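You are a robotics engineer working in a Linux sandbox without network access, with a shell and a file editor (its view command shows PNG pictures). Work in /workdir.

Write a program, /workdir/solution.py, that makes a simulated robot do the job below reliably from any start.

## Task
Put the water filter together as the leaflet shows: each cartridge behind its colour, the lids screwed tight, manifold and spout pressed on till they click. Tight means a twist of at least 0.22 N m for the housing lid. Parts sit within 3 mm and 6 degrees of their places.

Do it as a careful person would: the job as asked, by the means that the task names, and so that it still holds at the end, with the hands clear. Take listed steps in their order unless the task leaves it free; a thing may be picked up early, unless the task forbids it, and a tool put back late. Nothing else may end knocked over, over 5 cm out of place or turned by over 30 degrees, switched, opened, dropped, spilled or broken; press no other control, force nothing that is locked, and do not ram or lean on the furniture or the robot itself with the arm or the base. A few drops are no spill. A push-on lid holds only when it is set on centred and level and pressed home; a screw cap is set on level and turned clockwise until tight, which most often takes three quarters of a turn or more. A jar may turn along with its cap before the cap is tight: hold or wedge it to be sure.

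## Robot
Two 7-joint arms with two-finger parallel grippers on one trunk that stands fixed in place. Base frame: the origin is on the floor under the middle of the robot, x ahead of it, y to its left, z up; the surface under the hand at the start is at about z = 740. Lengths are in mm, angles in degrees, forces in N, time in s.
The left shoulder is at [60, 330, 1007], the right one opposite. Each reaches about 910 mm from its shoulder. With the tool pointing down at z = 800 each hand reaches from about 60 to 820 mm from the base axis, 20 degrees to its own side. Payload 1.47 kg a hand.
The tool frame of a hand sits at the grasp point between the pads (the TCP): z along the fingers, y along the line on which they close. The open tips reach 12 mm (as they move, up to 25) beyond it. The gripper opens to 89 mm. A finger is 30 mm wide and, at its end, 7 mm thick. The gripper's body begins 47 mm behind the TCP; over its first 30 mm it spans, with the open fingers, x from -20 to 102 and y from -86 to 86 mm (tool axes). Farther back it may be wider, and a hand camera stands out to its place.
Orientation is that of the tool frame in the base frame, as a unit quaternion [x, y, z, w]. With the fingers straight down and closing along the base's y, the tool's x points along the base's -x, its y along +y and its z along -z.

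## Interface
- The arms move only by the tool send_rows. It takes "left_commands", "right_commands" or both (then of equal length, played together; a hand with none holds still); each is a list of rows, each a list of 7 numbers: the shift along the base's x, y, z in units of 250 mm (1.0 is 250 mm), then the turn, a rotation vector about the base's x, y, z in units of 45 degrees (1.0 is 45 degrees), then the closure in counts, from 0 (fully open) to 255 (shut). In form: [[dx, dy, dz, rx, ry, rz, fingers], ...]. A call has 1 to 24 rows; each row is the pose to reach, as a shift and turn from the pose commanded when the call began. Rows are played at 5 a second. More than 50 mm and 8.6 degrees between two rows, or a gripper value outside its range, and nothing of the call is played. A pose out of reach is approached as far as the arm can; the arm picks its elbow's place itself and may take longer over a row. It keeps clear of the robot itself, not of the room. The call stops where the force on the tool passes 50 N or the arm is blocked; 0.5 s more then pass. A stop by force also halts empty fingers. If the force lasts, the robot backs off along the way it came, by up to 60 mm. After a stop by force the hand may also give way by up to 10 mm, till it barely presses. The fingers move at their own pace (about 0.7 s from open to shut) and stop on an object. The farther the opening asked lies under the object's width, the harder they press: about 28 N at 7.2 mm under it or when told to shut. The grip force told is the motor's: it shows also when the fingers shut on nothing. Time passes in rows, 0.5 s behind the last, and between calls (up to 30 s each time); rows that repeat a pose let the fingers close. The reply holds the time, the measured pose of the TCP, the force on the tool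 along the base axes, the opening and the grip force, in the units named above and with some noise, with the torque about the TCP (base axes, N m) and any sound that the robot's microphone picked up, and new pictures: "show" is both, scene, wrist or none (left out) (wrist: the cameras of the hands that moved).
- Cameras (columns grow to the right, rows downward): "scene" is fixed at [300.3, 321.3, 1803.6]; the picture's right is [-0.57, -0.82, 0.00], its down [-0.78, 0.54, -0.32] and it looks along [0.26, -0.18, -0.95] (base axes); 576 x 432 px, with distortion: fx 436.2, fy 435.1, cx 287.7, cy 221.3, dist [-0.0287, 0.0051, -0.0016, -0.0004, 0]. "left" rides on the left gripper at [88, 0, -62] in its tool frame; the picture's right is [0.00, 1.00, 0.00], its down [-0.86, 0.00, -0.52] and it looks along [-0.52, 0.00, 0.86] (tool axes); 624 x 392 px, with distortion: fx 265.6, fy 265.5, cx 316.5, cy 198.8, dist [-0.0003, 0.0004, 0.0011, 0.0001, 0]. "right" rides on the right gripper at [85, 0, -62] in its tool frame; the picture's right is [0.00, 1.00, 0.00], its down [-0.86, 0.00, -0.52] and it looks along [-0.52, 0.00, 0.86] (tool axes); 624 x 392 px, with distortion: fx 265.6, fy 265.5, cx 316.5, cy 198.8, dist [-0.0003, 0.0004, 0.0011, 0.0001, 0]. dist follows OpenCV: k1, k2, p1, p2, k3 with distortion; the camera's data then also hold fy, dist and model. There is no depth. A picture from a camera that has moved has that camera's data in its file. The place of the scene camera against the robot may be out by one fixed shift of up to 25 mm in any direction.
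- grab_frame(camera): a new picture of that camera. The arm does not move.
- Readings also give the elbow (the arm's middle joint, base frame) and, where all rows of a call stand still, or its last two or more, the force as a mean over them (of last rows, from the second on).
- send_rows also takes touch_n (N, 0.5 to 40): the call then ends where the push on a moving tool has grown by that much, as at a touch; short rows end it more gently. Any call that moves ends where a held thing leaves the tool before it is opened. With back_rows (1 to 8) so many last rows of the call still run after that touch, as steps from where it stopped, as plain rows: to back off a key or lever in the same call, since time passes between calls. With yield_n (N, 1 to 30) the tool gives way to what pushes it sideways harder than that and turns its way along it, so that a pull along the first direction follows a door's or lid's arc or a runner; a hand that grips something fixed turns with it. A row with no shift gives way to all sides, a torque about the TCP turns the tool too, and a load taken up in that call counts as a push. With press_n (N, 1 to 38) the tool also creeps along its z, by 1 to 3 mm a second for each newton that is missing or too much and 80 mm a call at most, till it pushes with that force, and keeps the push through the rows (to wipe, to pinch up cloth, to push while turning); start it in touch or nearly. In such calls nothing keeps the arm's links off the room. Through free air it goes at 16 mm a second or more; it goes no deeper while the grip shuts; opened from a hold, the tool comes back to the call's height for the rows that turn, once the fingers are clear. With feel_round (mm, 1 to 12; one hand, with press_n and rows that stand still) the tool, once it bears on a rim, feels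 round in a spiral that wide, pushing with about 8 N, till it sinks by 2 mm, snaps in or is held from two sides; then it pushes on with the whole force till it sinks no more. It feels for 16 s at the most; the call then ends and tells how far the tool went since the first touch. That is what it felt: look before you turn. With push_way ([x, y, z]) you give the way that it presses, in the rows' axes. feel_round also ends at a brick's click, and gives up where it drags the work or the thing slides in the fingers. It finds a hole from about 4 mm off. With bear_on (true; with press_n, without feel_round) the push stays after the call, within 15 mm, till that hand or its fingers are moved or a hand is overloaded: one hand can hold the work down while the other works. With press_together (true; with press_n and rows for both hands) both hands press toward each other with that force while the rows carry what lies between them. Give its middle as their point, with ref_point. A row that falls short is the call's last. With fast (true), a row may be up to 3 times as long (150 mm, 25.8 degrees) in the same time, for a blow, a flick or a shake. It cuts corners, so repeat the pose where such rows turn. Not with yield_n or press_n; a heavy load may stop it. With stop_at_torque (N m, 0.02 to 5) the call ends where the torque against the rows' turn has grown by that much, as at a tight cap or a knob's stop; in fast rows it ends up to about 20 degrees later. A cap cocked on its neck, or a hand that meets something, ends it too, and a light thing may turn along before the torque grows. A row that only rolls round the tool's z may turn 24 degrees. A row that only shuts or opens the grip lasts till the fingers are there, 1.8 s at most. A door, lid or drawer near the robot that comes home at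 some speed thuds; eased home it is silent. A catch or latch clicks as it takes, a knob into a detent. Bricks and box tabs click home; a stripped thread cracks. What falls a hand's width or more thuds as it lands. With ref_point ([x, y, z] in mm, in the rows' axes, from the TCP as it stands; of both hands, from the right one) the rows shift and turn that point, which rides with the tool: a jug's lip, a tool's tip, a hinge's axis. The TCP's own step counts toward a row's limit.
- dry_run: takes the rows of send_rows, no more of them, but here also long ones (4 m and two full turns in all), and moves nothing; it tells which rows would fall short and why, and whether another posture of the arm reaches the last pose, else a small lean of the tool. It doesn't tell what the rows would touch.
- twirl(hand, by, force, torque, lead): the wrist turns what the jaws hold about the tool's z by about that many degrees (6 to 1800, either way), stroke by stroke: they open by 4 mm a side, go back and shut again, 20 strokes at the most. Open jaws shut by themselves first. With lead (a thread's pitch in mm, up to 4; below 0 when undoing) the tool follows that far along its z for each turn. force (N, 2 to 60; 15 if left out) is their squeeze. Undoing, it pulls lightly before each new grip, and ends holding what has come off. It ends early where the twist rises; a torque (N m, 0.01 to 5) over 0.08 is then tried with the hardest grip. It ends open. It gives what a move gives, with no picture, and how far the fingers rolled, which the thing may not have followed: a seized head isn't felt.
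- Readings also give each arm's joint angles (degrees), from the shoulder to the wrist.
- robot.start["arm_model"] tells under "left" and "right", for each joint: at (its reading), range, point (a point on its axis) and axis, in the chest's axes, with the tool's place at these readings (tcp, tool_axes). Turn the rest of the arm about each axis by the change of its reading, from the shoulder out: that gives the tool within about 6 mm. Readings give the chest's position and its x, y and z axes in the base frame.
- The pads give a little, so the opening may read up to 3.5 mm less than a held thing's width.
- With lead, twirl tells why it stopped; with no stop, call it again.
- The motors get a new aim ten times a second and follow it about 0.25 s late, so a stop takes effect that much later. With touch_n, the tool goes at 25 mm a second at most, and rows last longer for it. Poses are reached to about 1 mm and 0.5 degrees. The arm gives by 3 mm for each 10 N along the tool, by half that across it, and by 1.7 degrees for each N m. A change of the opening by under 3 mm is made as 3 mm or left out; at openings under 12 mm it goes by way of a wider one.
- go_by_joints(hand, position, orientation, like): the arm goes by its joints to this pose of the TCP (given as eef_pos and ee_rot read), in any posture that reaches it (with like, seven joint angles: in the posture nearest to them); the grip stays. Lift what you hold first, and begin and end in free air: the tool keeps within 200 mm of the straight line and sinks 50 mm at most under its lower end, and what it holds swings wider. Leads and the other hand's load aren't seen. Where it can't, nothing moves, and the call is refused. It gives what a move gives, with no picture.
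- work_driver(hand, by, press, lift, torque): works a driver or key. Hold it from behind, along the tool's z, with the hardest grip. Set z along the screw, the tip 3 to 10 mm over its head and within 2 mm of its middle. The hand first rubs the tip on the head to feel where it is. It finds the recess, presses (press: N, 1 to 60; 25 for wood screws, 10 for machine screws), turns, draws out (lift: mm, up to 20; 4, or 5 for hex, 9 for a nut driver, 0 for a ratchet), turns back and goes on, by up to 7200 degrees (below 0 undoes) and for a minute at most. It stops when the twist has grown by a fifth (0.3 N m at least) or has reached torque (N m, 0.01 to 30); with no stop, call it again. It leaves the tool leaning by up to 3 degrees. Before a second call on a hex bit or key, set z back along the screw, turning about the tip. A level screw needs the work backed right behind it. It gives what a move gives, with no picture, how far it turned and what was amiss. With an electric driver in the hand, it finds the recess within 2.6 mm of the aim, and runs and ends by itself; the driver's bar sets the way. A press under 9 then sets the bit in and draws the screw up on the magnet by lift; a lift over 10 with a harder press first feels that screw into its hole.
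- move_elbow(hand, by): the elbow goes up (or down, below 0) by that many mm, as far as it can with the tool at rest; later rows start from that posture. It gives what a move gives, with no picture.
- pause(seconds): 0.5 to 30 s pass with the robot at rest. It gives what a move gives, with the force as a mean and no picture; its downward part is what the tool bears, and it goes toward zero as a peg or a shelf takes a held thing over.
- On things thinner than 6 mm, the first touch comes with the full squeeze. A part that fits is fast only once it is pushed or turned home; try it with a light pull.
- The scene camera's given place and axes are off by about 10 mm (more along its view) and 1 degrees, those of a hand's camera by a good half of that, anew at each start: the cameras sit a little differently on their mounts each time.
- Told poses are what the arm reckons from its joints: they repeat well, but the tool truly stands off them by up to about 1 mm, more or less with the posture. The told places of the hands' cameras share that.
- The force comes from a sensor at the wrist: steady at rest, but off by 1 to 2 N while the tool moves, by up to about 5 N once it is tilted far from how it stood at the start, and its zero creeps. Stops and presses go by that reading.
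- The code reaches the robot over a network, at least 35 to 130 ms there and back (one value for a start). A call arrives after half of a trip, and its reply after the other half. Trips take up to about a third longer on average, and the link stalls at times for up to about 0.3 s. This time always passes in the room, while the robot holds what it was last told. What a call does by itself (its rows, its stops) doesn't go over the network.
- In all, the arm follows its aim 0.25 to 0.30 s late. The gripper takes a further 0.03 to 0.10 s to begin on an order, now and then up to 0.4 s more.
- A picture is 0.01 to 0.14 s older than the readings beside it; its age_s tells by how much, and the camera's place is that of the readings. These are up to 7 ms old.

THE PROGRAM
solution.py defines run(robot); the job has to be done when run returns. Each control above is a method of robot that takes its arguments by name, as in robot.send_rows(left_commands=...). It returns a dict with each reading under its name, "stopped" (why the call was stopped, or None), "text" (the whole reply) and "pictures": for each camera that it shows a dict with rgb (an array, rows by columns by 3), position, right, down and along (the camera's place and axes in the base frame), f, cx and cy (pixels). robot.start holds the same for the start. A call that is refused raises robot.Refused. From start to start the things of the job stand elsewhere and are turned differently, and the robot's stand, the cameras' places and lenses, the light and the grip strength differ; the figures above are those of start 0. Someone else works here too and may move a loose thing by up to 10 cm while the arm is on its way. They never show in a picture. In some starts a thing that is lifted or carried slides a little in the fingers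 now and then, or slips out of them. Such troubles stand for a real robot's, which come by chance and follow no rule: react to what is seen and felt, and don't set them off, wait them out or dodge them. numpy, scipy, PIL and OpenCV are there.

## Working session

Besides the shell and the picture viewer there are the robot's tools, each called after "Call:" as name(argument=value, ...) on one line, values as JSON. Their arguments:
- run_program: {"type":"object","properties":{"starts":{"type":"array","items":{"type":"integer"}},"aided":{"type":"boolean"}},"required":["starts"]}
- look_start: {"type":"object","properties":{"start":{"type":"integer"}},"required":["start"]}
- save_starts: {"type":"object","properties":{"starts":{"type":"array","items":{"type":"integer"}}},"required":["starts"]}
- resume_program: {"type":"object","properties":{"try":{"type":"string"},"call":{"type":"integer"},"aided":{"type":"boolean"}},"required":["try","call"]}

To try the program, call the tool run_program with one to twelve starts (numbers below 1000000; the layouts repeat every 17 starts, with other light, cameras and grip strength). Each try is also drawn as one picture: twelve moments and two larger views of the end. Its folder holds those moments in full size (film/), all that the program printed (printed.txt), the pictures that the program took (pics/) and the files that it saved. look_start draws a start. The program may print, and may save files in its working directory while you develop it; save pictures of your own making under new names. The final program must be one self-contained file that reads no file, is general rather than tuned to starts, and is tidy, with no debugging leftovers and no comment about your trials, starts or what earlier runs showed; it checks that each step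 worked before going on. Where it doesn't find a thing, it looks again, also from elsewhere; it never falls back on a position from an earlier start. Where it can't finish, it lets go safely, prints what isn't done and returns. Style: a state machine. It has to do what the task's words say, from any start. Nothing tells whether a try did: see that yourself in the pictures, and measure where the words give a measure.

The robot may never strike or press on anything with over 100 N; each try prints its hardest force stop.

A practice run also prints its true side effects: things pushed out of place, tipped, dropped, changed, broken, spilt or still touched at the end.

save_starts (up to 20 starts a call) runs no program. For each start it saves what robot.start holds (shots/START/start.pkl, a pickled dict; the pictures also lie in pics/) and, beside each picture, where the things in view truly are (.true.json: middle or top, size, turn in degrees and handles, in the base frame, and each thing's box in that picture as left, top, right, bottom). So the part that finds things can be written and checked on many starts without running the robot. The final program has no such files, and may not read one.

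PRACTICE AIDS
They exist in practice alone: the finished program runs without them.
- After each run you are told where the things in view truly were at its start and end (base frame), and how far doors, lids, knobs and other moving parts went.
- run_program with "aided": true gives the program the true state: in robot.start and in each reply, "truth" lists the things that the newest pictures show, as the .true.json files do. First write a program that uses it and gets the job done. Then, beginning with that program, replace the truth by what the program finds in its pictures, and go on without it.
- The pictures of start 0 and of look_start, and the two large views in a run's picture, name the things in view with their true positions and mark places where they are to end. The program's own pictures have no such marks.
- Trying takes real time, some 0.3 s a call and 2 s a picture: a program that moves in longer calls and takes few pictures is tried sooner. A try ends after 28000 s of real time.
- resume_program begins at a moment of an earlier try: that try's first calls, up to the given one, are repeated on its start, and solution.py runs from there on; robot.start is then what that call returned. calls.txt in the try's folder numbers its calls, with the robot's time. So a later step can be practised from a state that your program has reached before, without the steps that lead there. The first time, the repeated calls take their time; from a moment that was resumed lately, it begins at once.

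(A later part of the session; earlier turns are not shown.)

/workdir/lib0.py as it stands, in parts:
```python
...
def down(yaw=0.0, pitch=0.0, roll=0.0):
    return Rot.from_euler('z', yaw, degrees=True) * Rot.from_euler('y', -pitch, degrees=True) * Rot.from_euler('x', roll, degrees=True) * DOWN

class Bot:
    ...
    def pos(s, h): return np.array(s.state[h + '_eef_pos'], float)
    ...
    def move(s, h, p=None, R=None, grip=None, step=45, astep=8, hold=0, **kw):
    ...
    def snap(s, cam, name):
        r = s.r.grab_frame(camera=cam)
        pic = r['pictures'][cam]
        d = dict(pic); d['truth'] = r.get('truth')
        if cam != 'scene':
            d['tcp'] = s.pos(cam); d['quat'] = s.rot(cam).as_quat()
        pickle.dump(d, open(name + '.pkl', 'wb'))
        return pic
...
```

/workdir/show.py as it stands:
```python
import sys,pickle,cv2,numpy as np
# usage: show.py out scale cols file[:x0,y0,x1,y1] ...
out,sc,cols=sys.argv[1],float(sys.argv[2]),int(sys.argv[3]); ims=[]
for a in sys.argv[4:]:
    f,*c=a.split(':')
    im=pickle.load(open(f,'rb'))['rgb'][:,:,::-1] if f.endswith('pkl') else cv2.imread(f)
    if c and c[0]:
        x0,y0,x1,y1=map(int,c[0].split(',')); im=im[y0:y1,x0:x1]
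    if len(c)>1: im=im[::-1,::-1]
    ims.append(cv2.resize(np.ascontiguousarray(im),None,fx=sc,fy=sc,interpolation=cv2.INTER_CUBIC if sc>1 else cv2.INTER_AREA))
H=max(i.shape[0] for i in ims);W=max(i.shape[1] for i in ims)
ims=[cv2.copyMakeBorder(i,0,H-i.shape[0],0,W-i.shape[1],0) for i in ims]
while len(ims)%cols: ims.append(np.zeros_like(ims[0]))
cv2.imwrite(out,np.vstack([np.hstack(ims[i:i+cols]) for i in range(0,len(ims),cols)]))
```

View /workdir/tmp/a.png

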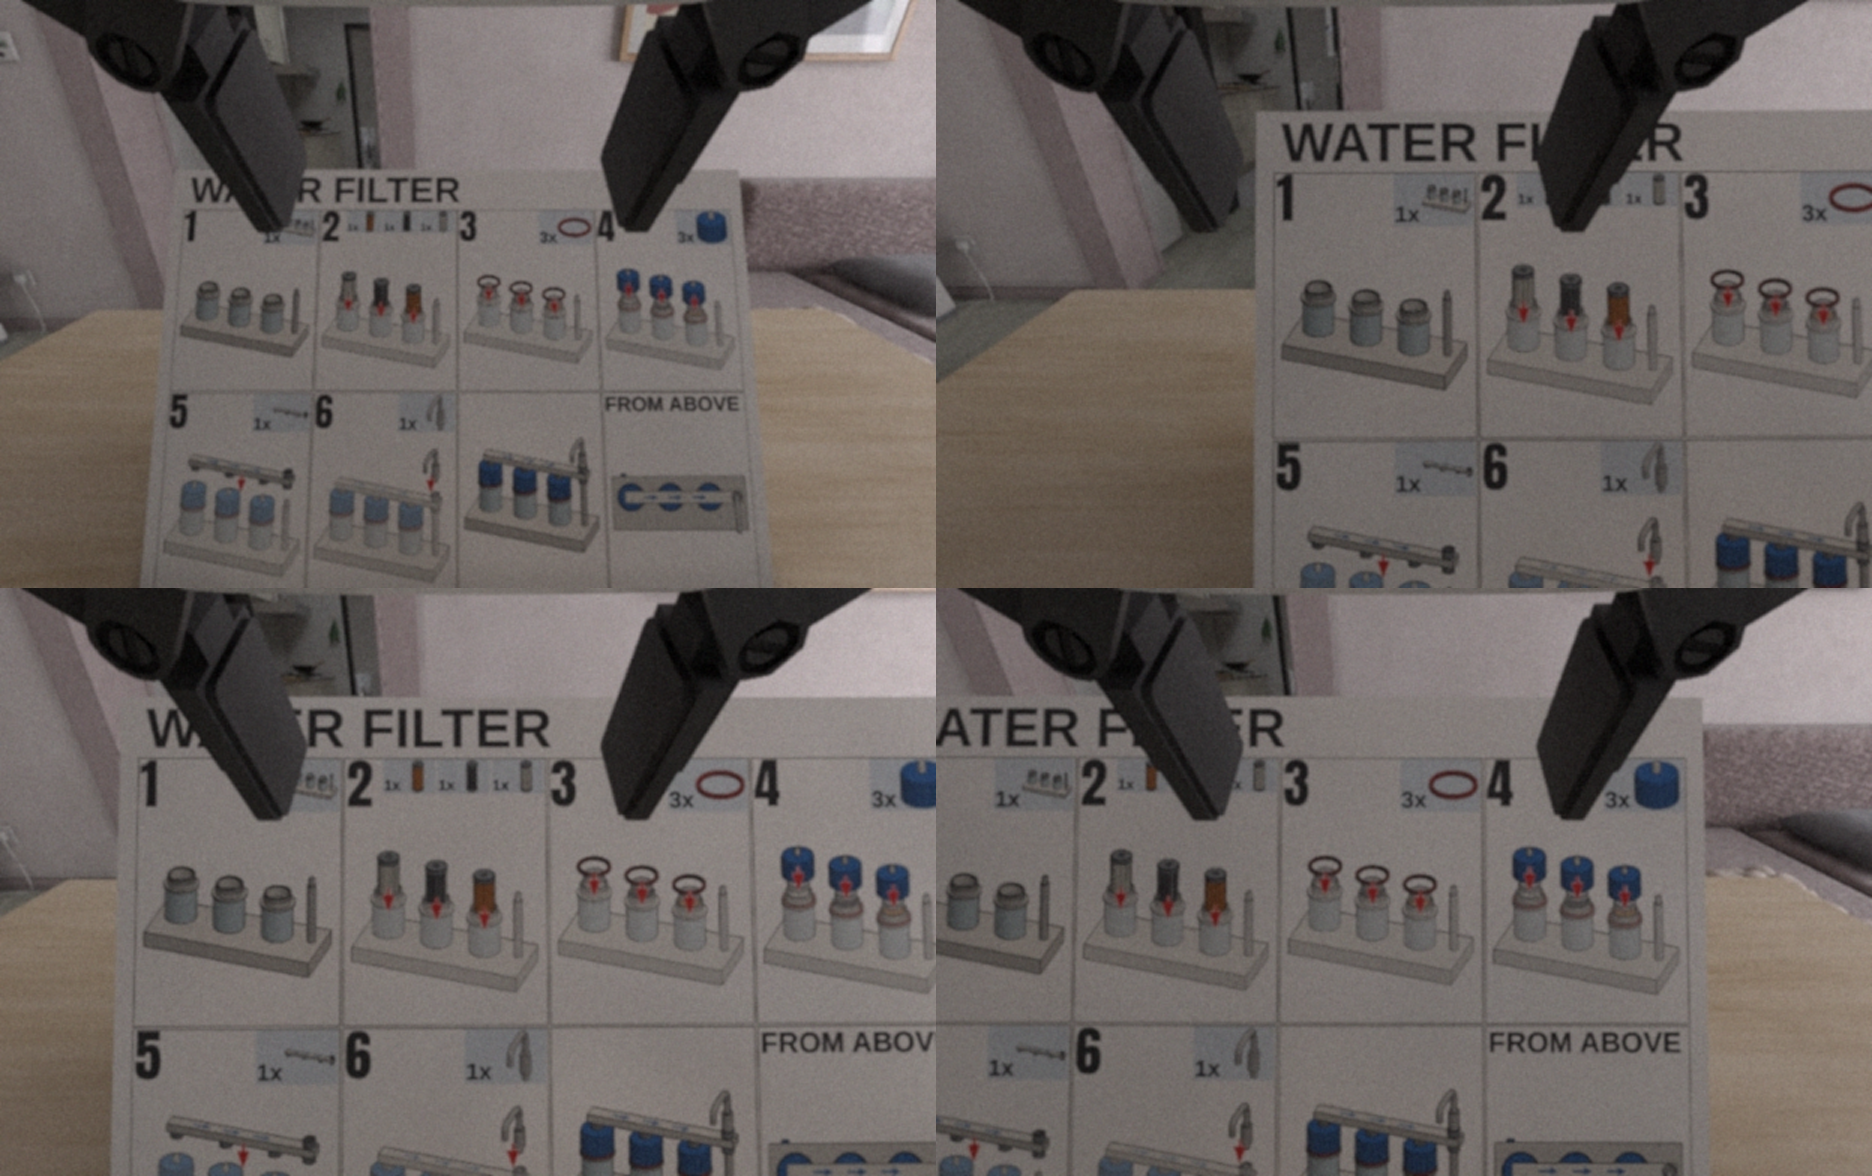

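```bash
cd /workdir; R=runs/002_start0; python3 show.py tmp/a.png 1.5 2 $R/base_a.pkl::r $R/base_b.pkl::r $R/tray_a.pkl::r $R/tray_b.pkl::r $R/ltray_a.pkl::r $R/leaf_3.pkl::r
```

```text
(no output)
```

View /workdir/tmp/a.png

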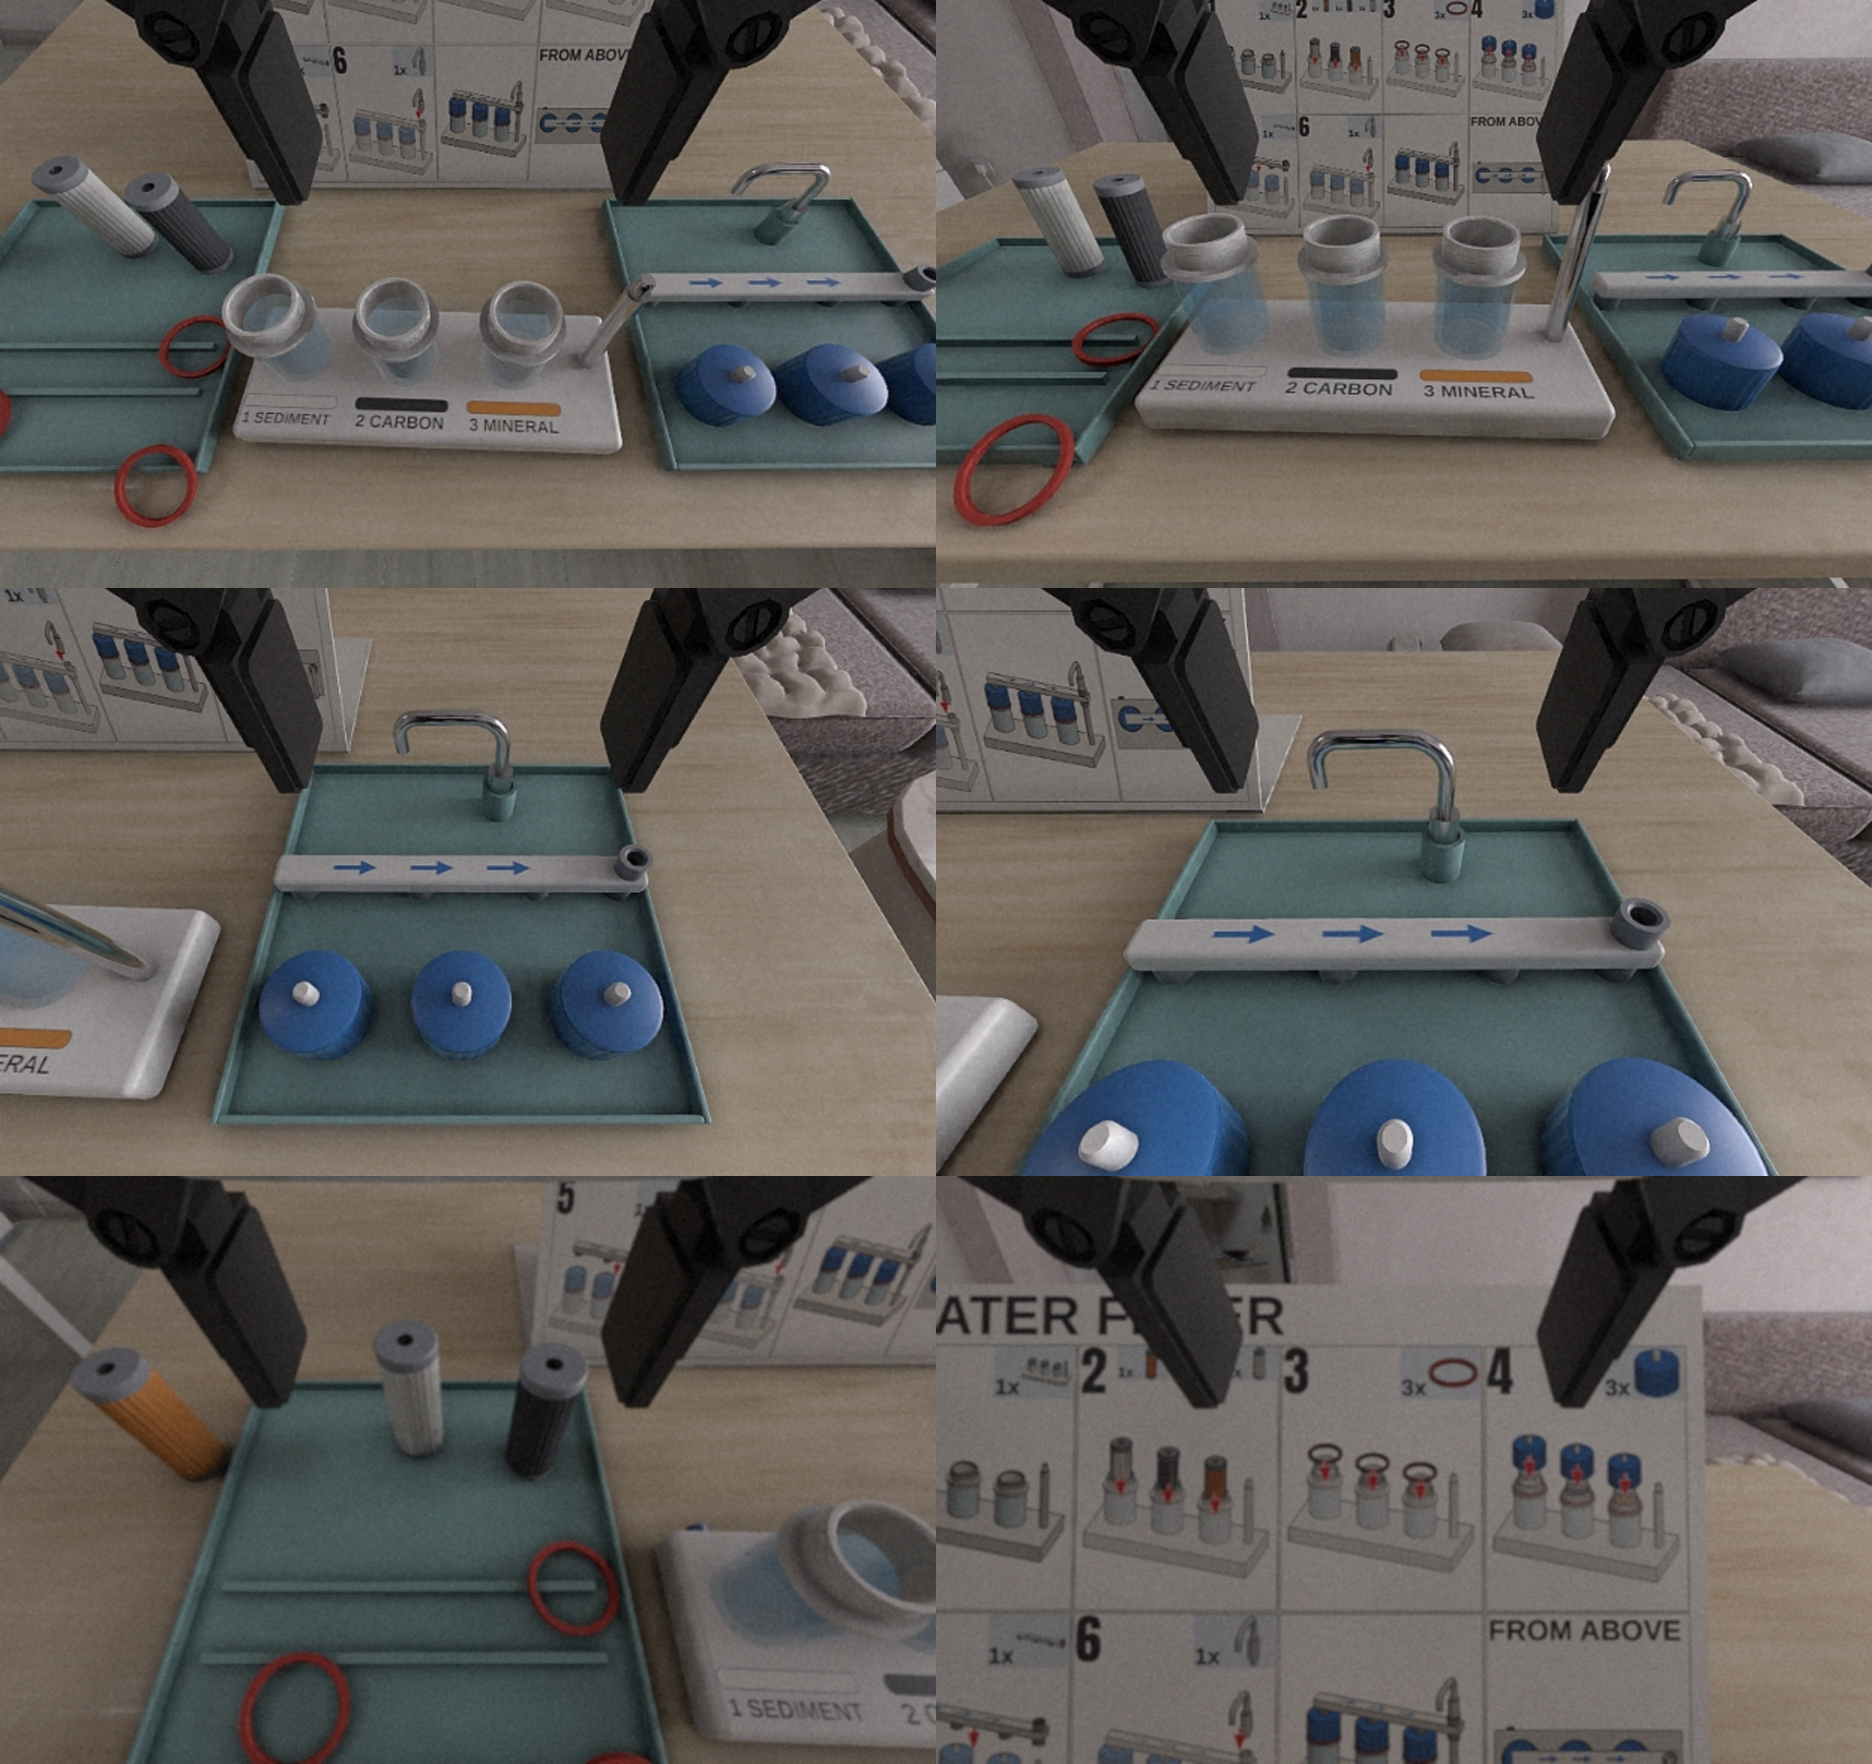

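View /workdir/runs/002_start0/film.png

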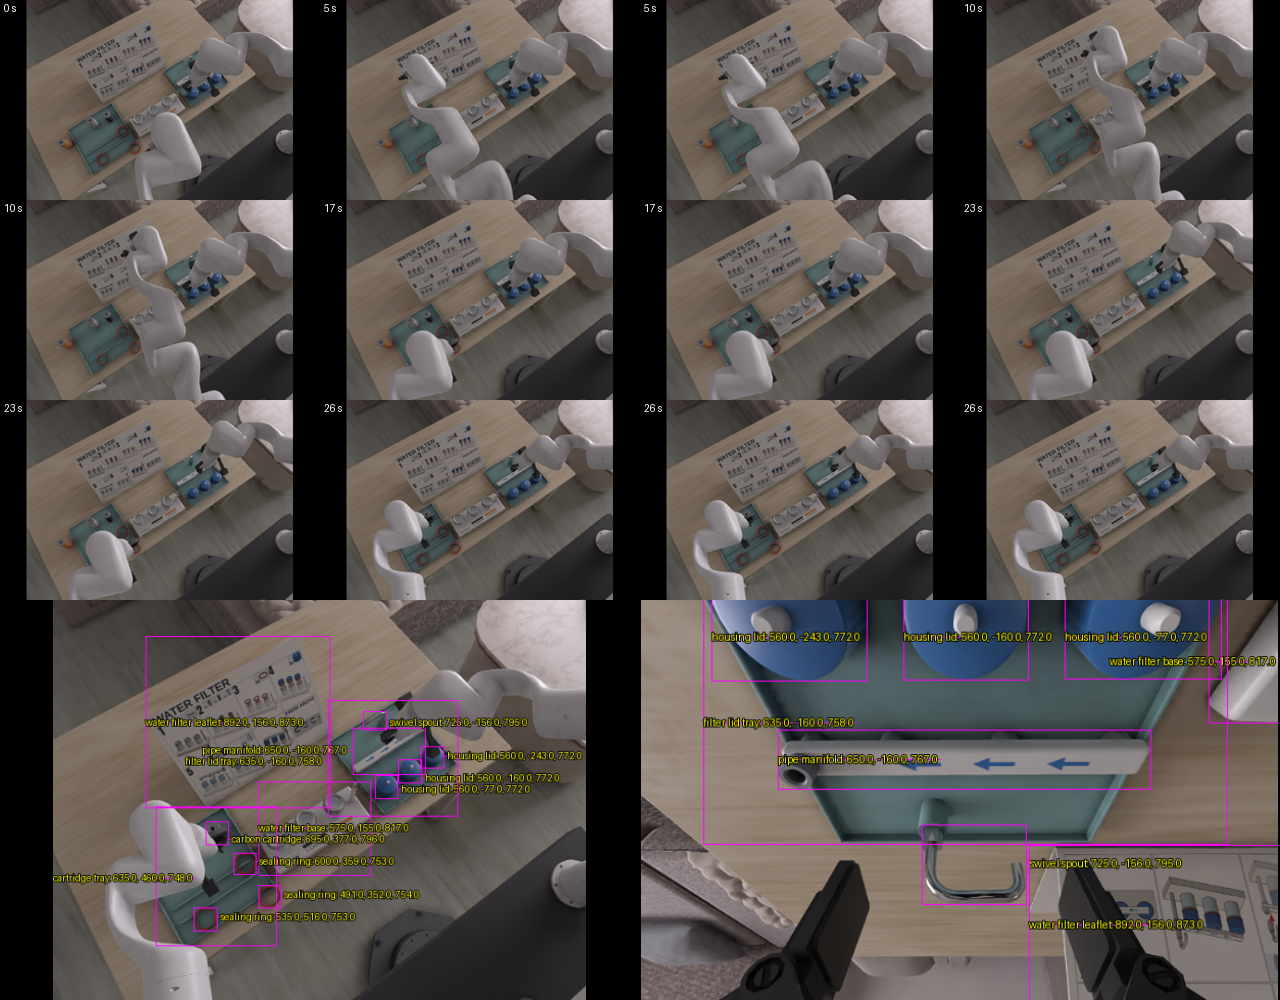

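```bash
cd /workdir; ls runs/002_start0/film; cat runs/002_start0/.link 2>/dev/null | head -c 200; python3 -c "
import pickle
d=pickle.load(open('runs/002_start0/base_a.pkl','rb'))
print(d['truth'])
print({k:v for k,v in d.items() if k not in('rgb','truth')})
"
```

```text
00_0s.png
01_5s.png
02_5s.png
03_10s.png
04_10s.png
05_17s.png
06_17s.png
07_23s.png
08_23s.png
09_26s.png
10_26s.png
11_26s.png
[{'name': 'water filter base', 'centre': [575.0, 155.0, 817.0], 'size': [290.0, 116.0, 153.0], 'yaw': -92.0, 'tilt': 0, 'foot_top_z': [740.0, 893.0]}, {'name': 'sediment cartridge', 'centre': [714.0, 459.0, 796.0], 'size': [37.0, 37.0, 100.0], 'yaw': 179.0, 'tilt': 0, 'foot_top_z': [746.0, 846.0]}, {'name': 'sealing ring', 'centre': [535.0, 516.0, 753.0], 'size': [57.0, 57.0, 5.0], 'yaw': -47.0, 'tilt': 9, 'foot_top_z': [744.0, 762.0]}, {'name': 'carbon cartridge', 'centre': [695.0, 377.0, 796.0], 'size': [37.0, 37.0, 100.0], 'yaw': -90.0, 'tilt': 0, 'foot_top_z': [746.0, 846.0]}, {'name': 'sealing ring', 'centre': [491.0, 352.0, 754.0], 'size': [57.0, 57.0, 5.0], 'yaw': 102.0, 'tilt': 26, 'foot_top_z': [737.0, 771.0]}, {'name': 'mineral cartridge', 'centre': [698.0, 625.0, 790.0], 'size': [37.0, 37.0, 100.0], 'yaw': -11.0, 'tilt': 0, 'foot_top_z': [740.0, 840.0]}, {'name': 'sealing ring', 'centre': [600.0, 359.0, 753.0], 'size': [57.0, 57.0, 5.0], 'yaw': -48.0, 'tilt': 9, 'foot_top_z': [744.0, 761.0]}, {'name': 'housing lid', 'centre': [560.0, -77.0, 772.0], 'size': [56.0, 56.0, 53.0], 'yaw': -90.0, 'tilt': 0, 'foot_top_z': [746.0, 799.0]}, {'name': 'housing lid', 'centre': [560.0, -160.0, 772.0], 'size': [56.0, 56.0, 53.0], 'yaw': -90.0, 'tilt': 0, 'foot_top_z': [746.0, 799.0]}, {'name': 'housing lid', 'centre': [560.0, -243.0, 772.0], 'size': [56.0, 56.0, 53.0], 'yaw': -90.0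, 'tilt': 0, 'foot_top_z': [746.0, 799.0]}, {'name': 'pipe manifold', 'centre': [650.0, -160.0, 767.0], 'size': [256.0, 24.0, 42.0], 'yaw': -90.0, 'tilt': 0, 'foot_top_z': [746.0, 788.0]}, {'name': 'swivel spout', 'centre': [725.0, -156.0, 795.0], 'size': [18.0, 84.0, 99.0], 'yaw': -180.0, 'tilt': 1, 'foot_top_z': [745.0, 845.0]}, {'name': 'cartridge tray', 'centre': [635.0, 460.0, 748.0], 'size': [270.0, 270.0, 16.0], 'yaw': -90.0, 'tilt': 0, 'foot_top_z': [740.0, 756.0]}, {'name': 'water filter leaflet', 'centre': [892.0, 156.0, 873.0], 'size': [420.0, 193.0, 265.0], 'yaw': -90.0, 'tilt': 0, 'foot_top_z': [740.0, 1005.0]}, {'name': 'filter lid tray', 'centre': [635.0, -160.0, 758.0], 'size': [270.0, 270.0, 36.0], 'yaw': -90.0, 'tilt': 0, 'foot_top_z': [740.0, 776.0]}]
{'position': array([ 471.7,  131.1, 1062. ]), 'right': array([-1.e-04,  1.e+00,  6.e-04]), 'down': array([ 8.555e-01, -3.000e-04,  5.179e-01]), 'along': array([ 5.179e-01,  6.000e-04, -8.555e-01]), 'f': 265.6, 'cx': 316.5, 'cy': 198.8, 'fy': 265.5, 'dist': array([-0.0003,  0.0004,  0.0011,  0.0001,  0.    ]), 'model': 'radial', 'age_s': 0.021, 'tcp': array([558.1, 131.2, 999.4]), 'quat': array([ 0.       ,  0.9999995, -0.001    ,  0.       ])}
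```

```bash
cd /workdir
cat > solution.py <<'EOF'
import sys; sys.path.insert(0, '/workdir')
from lib0 import *
def run(robot):
    b = Bot(robot)
    b.move('left', [400, 600, 1050], down())
    i = 0
    for h, views in (('right', [([560, 140, 1000], 0, 0), ([600, 140, 940], 0, 0), ([640, 140, 940], 0, -20), ([600, 60, 940], 0, 0), ([600, 220, 940], 0, 0),
                                ([580, 100, 940], 45, 0), ([570, 100, 940], 90, 0), ([580, 170, 940], -45, 0), ([500, 150, 900], 0, 30), ([490, 150, 860], 0, 55), ([490, 60, 880], 0, 50),
                                ([560, 60, 1000], 0, 0), ([620, -160, 900], 0, 0), ([680, -160, 900], 0, -10), ([660, -200, 900], 60, 0), ([660, -140, 900], -60, 0), ([600, -160, 850], 0, 40), ([680, -170, 880], 0, 45), ([480, -160, 830], 0, 45),
                                ([810, 20, 940], 0, 22), ([450, -300, 1050], 0, 0)]),
                     ('left', [([560, 200, 1000], 0, 0), ([600, 160, 940], 0, 0), ([600, 260, 940], 0, 0), ([580, 200, 940], -45, 0), ([570, 200, 940], -90, 0), ([580, 140, 940], 45, 0), ([500, 150, 900], 0, 30),
                               ([640, 420, 920], 0, 0), ([680, 440, 890], 0, 20), ([540, 430, 900], 0, 0), ([540, 430, 900], -60, 0), ([540, 430, 900], 60, 0)])):
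        for k, (p, yaw, pitch) in enumerate(views):
            if h == 'right' and k == 19: b.move(h, [680, -100, 980])
            if h == 'right' and k == 20: b.move(h, [700, 0, 1000])
            r = b.move(h, p, down(yaw, pitch), hold=2)
            print(h, k, p, b.pos(h), r[h + '_joint angles'], r.get(h + " joints allow a turn about the tool's z of"))
            b.snap(h, f'{h}_{k:02d}')
EOF
```

```text
(no output)
```

Call:
run_program(starts=[0], aided=true)

```text
start 0: the program ran to its end; ended at 82 s after 69 calls; force stops 0; side effects: none; picture: runs/003_start0/film.png
truly, at the start (base frame, mm): water filter base middle [575.0, 155.0, 817.0], turned -92.0 degrees; sediment cartridge middle [714.0, 459.0, 796.0], turned 179.0 degrees; sealing ring middle [535.0, 516.0, 753.0], turned -47.0 degrees; carbon cartridge middle [695.0, 377.0, 796.0], turned -90.0 degrees; sealing ring middle [491.0, 352.0, 754.0], turned 102.0 degrees; mineral cartridge middle [698.0, 625.0, 790.0], turned -11.0 degrees; sealing ring middle [600.0, 359.0, 753.0], turned -48.0 degrees; housing lid middle [560.0, -77.0, 772.0], turned -90.0 degrees; housing lid middle [560.0, -160.0, 772.0], turned -90.0 degrees; housing lid middle [560.0, -243.0, 772.0], turned -90.0 degrees; pipe manifold middle [650.0, -160.0, 767.0], turned -90.0 degrees; swivel spout middle [725.0, -156.0, 795.0], turned -180.0 degrees; filter lid tray middle [635.0, -160.0, 758.0], turned -90.0 degrees; water filter leaflet middle [892.0, 156.0, 873.0], turned -90.0 degrees
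truly, at the end (base frame, mm): water filter base middle [575.0, 155.0, 817.0], turned -92.0 degrees; sediment cartridge middle [714.0, 459.0, 796.0], turned 179.0 degrees; sealing ring middle [535.0, 516.0, 753.0], turned -47.0 degrees; carbon cartridge middle [695.0, 377.0, 796.0], turned -90.0 degrees; sealing ring middle [491.0, 352.0, 754.0], turned 102.0 degrees; mineral cartridge middle [698.0, 625.0, 790.0], turned -11.0 degrees; sealing ring middle [600.0, 359.0, 753.0], turned -48.0 degrees; housing lid middle [560.0, -77.0, 772.0], turned -90.0 degrees; housing lid middle [560.0, -160.0, 772.0], turned -90.0 degrees; housing lid middle [560.0, -243.0, 772.0], turned -90.0 degrees; pipe manifold middle [650.0, -160.0, 767.0], turned -90.0 degrees; swivel spout middle [725.0, -156.0, 795.0], turned -180.0 degrees; cartridge tray middle [635.0, 460.0, 748.0], turned -90.0 degrees; filter lid tray middle [635.0, -160.0, 758.0], turned -90.0 degrees; water filter leaflet middle [892.0, 156.0, 873.0], turned -90.0 degrees
 880] [490.7  60.  879.4] [-16.0, 62.8, 86.1, 123.5, -116.4, 88.5, -68.1] [270.0, -110.0]
right 11 [560, 60, 1000] [559.6  60.7 999.9] [1.3, 67.3, 96.9, 60.4, -73.2, 106.4, -114.7] [300.0, -60.0]
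right 12 [620, -160, 900] [ 620.2 -160.7  899.9] [-35.5, 78.3, 99.4, 88.5, -78.3, 99.6, -125.0] [320.0, -50.0]
right 13 [680, -160, 900] [ 679.5 -160.5  900.3] [-13.3, 76.3, 92.2, 48.7, -74.8, 108.5, -141.9] [320.0, -30.0]
right 14 [660, -200, 900] [ 666.3 -186.8  899.9] [-27.1, 83.5, 104.7, 71.6, -87.0, 108.9, -175.2] [350.0, 0.0]
right 15 [660, -140, 900] [ 660.6 -140.8  900. ] [-24.9, 83.2, 103.8, 74.3, -86.8, 105.1, -69.3] [240.0, -100.0]
right 16 [600, -160, 850] [ 599.9 -159.7  850. ] [-56.5, 83.9, 91.6, 130.8, -123.4, 77.9, -100.4] [290.0, -80.0]
right 17 [680, -170, 880] [ 679.9 -170.2  879.7] [-51.7, 84.5, 91.8, 118.0, -127.2, 72.8, -106.3] [300.0, -80.0]
right 18 [480, -160, 830] [ 480.1 -160.1  830. ] [-66.2, 81.6, 89.8, 155.3, -132.1, 83.8, -85.5] [280.0, -130.0]
right 19 [810, 20, 940] [786.5   1.4 946.3] [12.3, 79.5, 98.2, 29.7, -108.8, 83.6, -138.7] [320.0, -30.0]
right 20 [450, -300, 1050] [ 450.3 -298.7 1052. ] [-61.0, 84.0, 132.5, 112.5, -64.0, 125.6, -117.6] [340.0, -60.0]
left 0 [560, 200, 1000] [559.8 200.9 999.1] [126.6, -42.1, -88.7, 99.3, -42.4, 84.0, -136.2] [50.0, -330.0]
left 1 [600, 160, 940] [600.2 159.5 940. ] [142.1, -48.1, -101.0, 92.7, -47.9, 80.0, -133.3] [50.0, -330.0]
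left 2 [600, 260, 940] [600.2 260.6 939.6] [126.4, -47.8, -96.7, 98.6, -48.5, 79.4, -141.6] [40.0, -340.0]
left 3 [580, 200, 940] [580.3 199.8 940.1] [130.9, -56.0, -89.0, 99.8, -56.3, 85.3, -175.3] [0.0, -360.0]
left 4 [570, 200, 940] [578.  199.4 939.8] [139.4, -90.3, -63.3, 98.4, -86.2, 116.1, -175.3] [0.0, -350.0]
left 5 [580, 140, 940] [580.  140.4 940.1] [147.0, -86.4, -66.7, 93.2, -84.5, 113.0, -72.7] [100.0, -250.0]
left 6 [500, 150, 900] [499.9 149.8 900.2] [123.4, -92.4, -71.8, 141.2, -107.9, 99.1, -100.6] [70.0, -280.0]
left 7 [640, 420, 920] [640.  420.4 920.3] [123.2, -87.4, -68.5, 85.7, -88.6, 111.8, -150.2] [20.0, -320.0]
left 8 [680, 440, 890] [680.1 439.8 889.3] [112.4, -97.2, -71.1, 101.2, -104.0, 92.6, -150.5] [20.0, -330.0]
left 9 [540, 430, 900] [540.3 430.2 900.5] [105.0, -93.5, -67.1, 111.5, -84.8, 112.7, -143.1] [30.0, -320.0]
left 10 [540, 430, 900] [539.6 429.8 900. ] [105.9, -96.2, -65.4, 111.8, -86.7, 115.1, -175.4] [0.0, -350.0]
left 11 [540, 430, 900] [540.2 430.5 900.2] [105.0, -93.7, -67.0, 111.5, -84.9, 112.9, -83.2] [90.0, -260.0]
```

```bash
cd /workdir; R=runs/003_start0; python3 show.py tmp/a.png 1 3 $(for i in 01 02 05 08 09 10 13 14 16 17 18 19; do echo $R/right_$i.pkl::r; done); head -14 $R/printed.txt
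```

```text
right 0 [560, 140, 1000] [557.8 131.  999.4] [37.9, 59.6, 25.2, 21.8, -21.9, 100.4, -132.9] [310.0, -40.0]
right 1 [600, 140, 940] [563.8 131.4 989.6] [37.5, 60.2, 24.8, 22.5, -21.6, 99.0, -133.1] [310.0, -40.0]
right 2 [640, 140, 940] [564.  130.7 988.4] [37.3, 59.6, 24.0, 23.8, -20.8, 98.4, -133.2] [320.0, -40.0]
right 3 [600, 60, 940] [599.2  59.7 939.7] [16.7, 47.8, 36.2, 58.5, -26.3, 80.9, -132.6] [330.0, -50.0]
right 4 [600, 220, 940] [598.4 115.1 939.9] [35.0, 67.2, 30.3, 18.4, -28.0, 96.7, -135.9] [320.0, -40.0]
right 5 [580, 100, 940] [579.8 100.  940. ] [20.7, 51.7, 40.0, 53.0, -30.6, 83.8, -173.0] [360.0, 0.0]
right 6 [570, 100, 940] [577.1  99.2 939.6] [11.0, 77.6, 102.6, 50.6, -87.9, 107.5, -175.5] [350.0, 0.0]
right 7 [580, 170, 940] [577.5 138.9 938.8] [32.6, 74.9, 97.2, 18.9, -91.5, 106.5, -126.5] [300.0, -50.0]
right 8 [500, 150, 900] [500.4 150.  900. ] [1.2, 71.2, 89.7, 93.8, -101.2, 91.4, -85.2] [280.0, -90.0]
right 9 [490, 150, 860] [489.2 150.2 860.6] [4.2, 66.2, 76.8, 108.3, -122.6, 91.7, -65.3] [270.0, -110.0]
right 10 [490, 60, 880] [490.7  60.  879.4] [-16.0, 62.8, 86.1, 123.5, -116.4, 88.5, -68.1] [270.0, -110.0]
right 11 [560, 60, 1000] [559.6  60.7 999.9] [1.3, 67.3, 96.9, 60.4, -73.2, 106.4, -114.7] [300.0, -60.0]
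right 12 [620, -160, 900] [ 620.2 -160.7  899.9] [-35.5, 78.3, 99.4, 88.5, -78.3, 99.6, -125.0] [320.0, -50.0]
right 13 [680, -160, 900] [ 679.5 -160.5  900.3] [-13.3, 76.3, 92.2, 48.7, -74.8, 108.5, -141.9] [320.0, -30.0]
```

View /workdir/tmp/a.png

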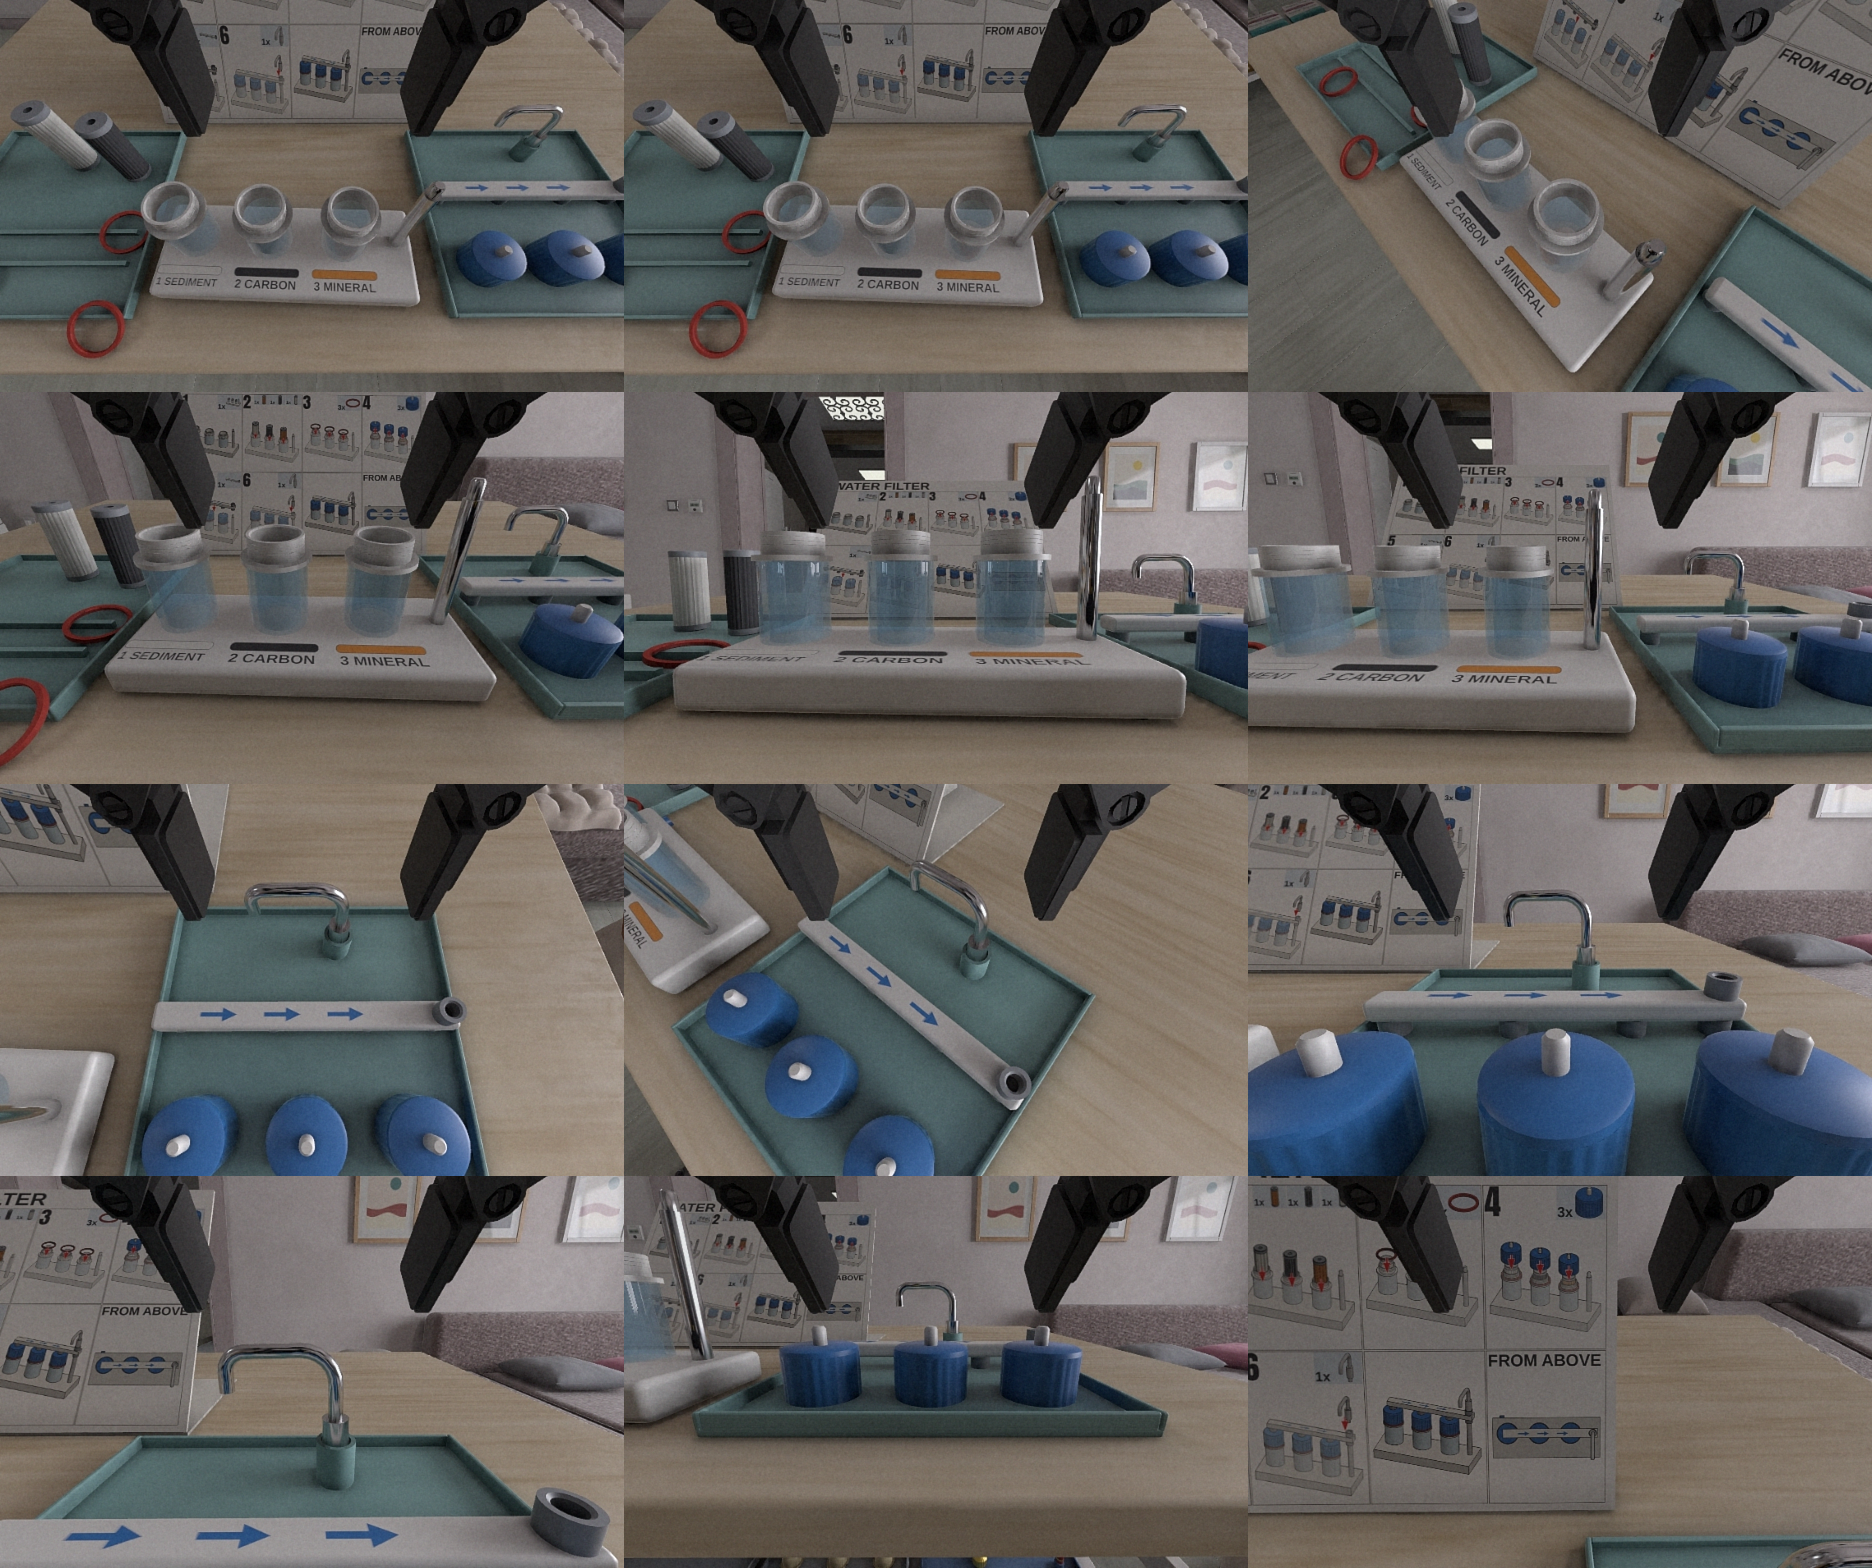

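```bash
cd /workdir; cat > ba.py <<'EOF'
import numpy as np, cv2, pickle, glob, sys, itertools
from scipy.spatial.transform import Rotation as Rot
from scipy.optimize import least_squares
def load(f): return pickle.load(open(f,'rb'))
def camR(p): 
    return Rot.from_matrix(np.array([p['right'],p['down'],p['along']]).T).as_matrix()
def K(p): return np.array([[p['f'],0,p['cx']],[0,p['fy'],p['cy']],[0,0,1.]])
def feats(p):
    g=cv2.cvtColor(p['rgb'],cv2.COLOR_RGB2GRAY)
    dark=(cv2.GaussianBlur(g,(0,0),2)<0.45*np.median(g)).astype(np.uint8); dark[:230]=0
    mask=255*(1-cv2.dilate(dark,np.ones((15,15),np.uint8)))
    k,d=cv2.SIFT_create(contrastThreshold=0.012,enable_precise_upscale=True).detectAndCompute(g,mask.astype(np.uint8))
    uv=np.array([q.pt for q in k]); s=np.array([q.size for q in k])
    n=cv2.undistortPoints(uv[:,None],K(p),np.array(p['dist']))[:,0]
    return n,np.sqrt(d/d.sum(1,keepdims=True)),s
def pose(p,x):
    R=camR(p); return R@Rot.from_rotvec(x[3:6],degrees=True).as_matrix(), p['position']+R@x[:3]
def epi(Ra,ca,Rb,cb,a,b):
    da=np.c_[a,np.ones(len(a))]@Ra.T; db=np.c_[b,np.ones(len(b))]@Rb.T
    t=(cb-ca); t=t/np.linalg.norm(t)
    na=np.cross(t,da); nb=np.cross(t,db); e=(na*db).sum(1)
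    return e/np.sqrt(((na@Rb)[:,:2]**2).sum(1)+((nb@Ra)[:,:2]**2).sum(1))*265
def calib(P,free=False,verbose=True):
    F=[feats(p) for p in P]; M=[]
    bf=cv2.BFMatcher()
    for i,j in itertools.combinations(range(len(P)),2):
        if np.linalg.norm(P[i]['position']-P[j]['position'])<25: continue
        m=[(a.queryIdx,a.trainIdx) for a,b in bf.knnMatch(F[i][1],F[j][1],k=2) if a.distance<0.75*b.distance]
        if len(m)<8: continue
        m=np.array(m); a,b=F[i][0][m[:,0]],F[j][0][m[:,1]]
        e=epi(*pose(P[i],np.zeros(6)),*pose(P[j],np.zeros(6)),a,b); ok=np.abs(e)<10
        if ok.sum()>=8: M.append((i,j,a[ok],b[ok]))
    n=len(P)
    def poses(x):
        out=[]
        for k,p in enumerate(P):
            R,c=pose(p,x[:6])
            if free:
                y=x[7+6*k:13+6*k]; R=Rot.from_rotvec(y[3:],degrees=True).as_matrix()@R; c=c+y[:3]
            out.append((R,c))
        return out
    def res(x):
        Q=poses(x); s=1+x[6]/100
        r=[epi(*Q[i],*Q[j],a/s,b/s) for i,j,a,b in M]
        r.append(x[:6]/[6,6,6,1,1,1]*0.3); r.append([x[6]*0.3])
        if free: r.append(x[7:]/np.tile([.4,.4,.4,.06,.06,.06],n)*0.3)
        return np.concatenate(r)
    x=np.zeros(7+(6*n if free else 0))
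    for fs in (3,1,0.4):
        s=least_squares(res,x,loss='cauchy',f_scale=fs,max_nfev=20); x=s.x
    r=res(x)
    if verbose: print(len(M),'pairs',len(r),'matches; med',np.median(np.abs(r)).round(3),'x',x[:7].round(2))
    return x,poses(x)
if __name__=='__main__':
    for h in ('right','left'):
        fs=sorted(glob.glob(f'{sys.argv[1]}/{h}_*.pkl')); P=[load(f) for f in fs]
        calib(P); x,Q=calib(P,True)
        print(np.round(x[7:].reshape(-1,6).std(0),2))
        pickle.dump({f:q for f,q in zip(fs,Q)},open(f'{sys.argv[1]}/poses_{h}.pk','wb'))
EOF
time python3 ba.py runs/003_start0
```

```text
136 pairs 6115 matches; med 0.319 x [ 1.340e+00  2.400e-01 -1.707e+01  4.300e-01 -2.200e-01  1.000e-02
  3.500e-01]
136 pairs 6241 matches; med 0.245 x [  1.36   0.04 -17.69   0.42  -0.24   0.04   0.65]
[2.65 0.33 0.96 0.04 0.69 0.03]
57 pairs 3180 matches; med 0.328 x [-1.92  8.25 -7.05 -0.47  0.01 -0.01  0.53]
57 pairs 3252 matches; med 0.298 x [-1.68  6.66 -5.33 -0.63 -0.05 -0.19  1.06]
[0.8  0.35 1.47 0.06 0.3  0.13]
real	1m40.316s
user	2m4.331s
sys	0m0.666s
```

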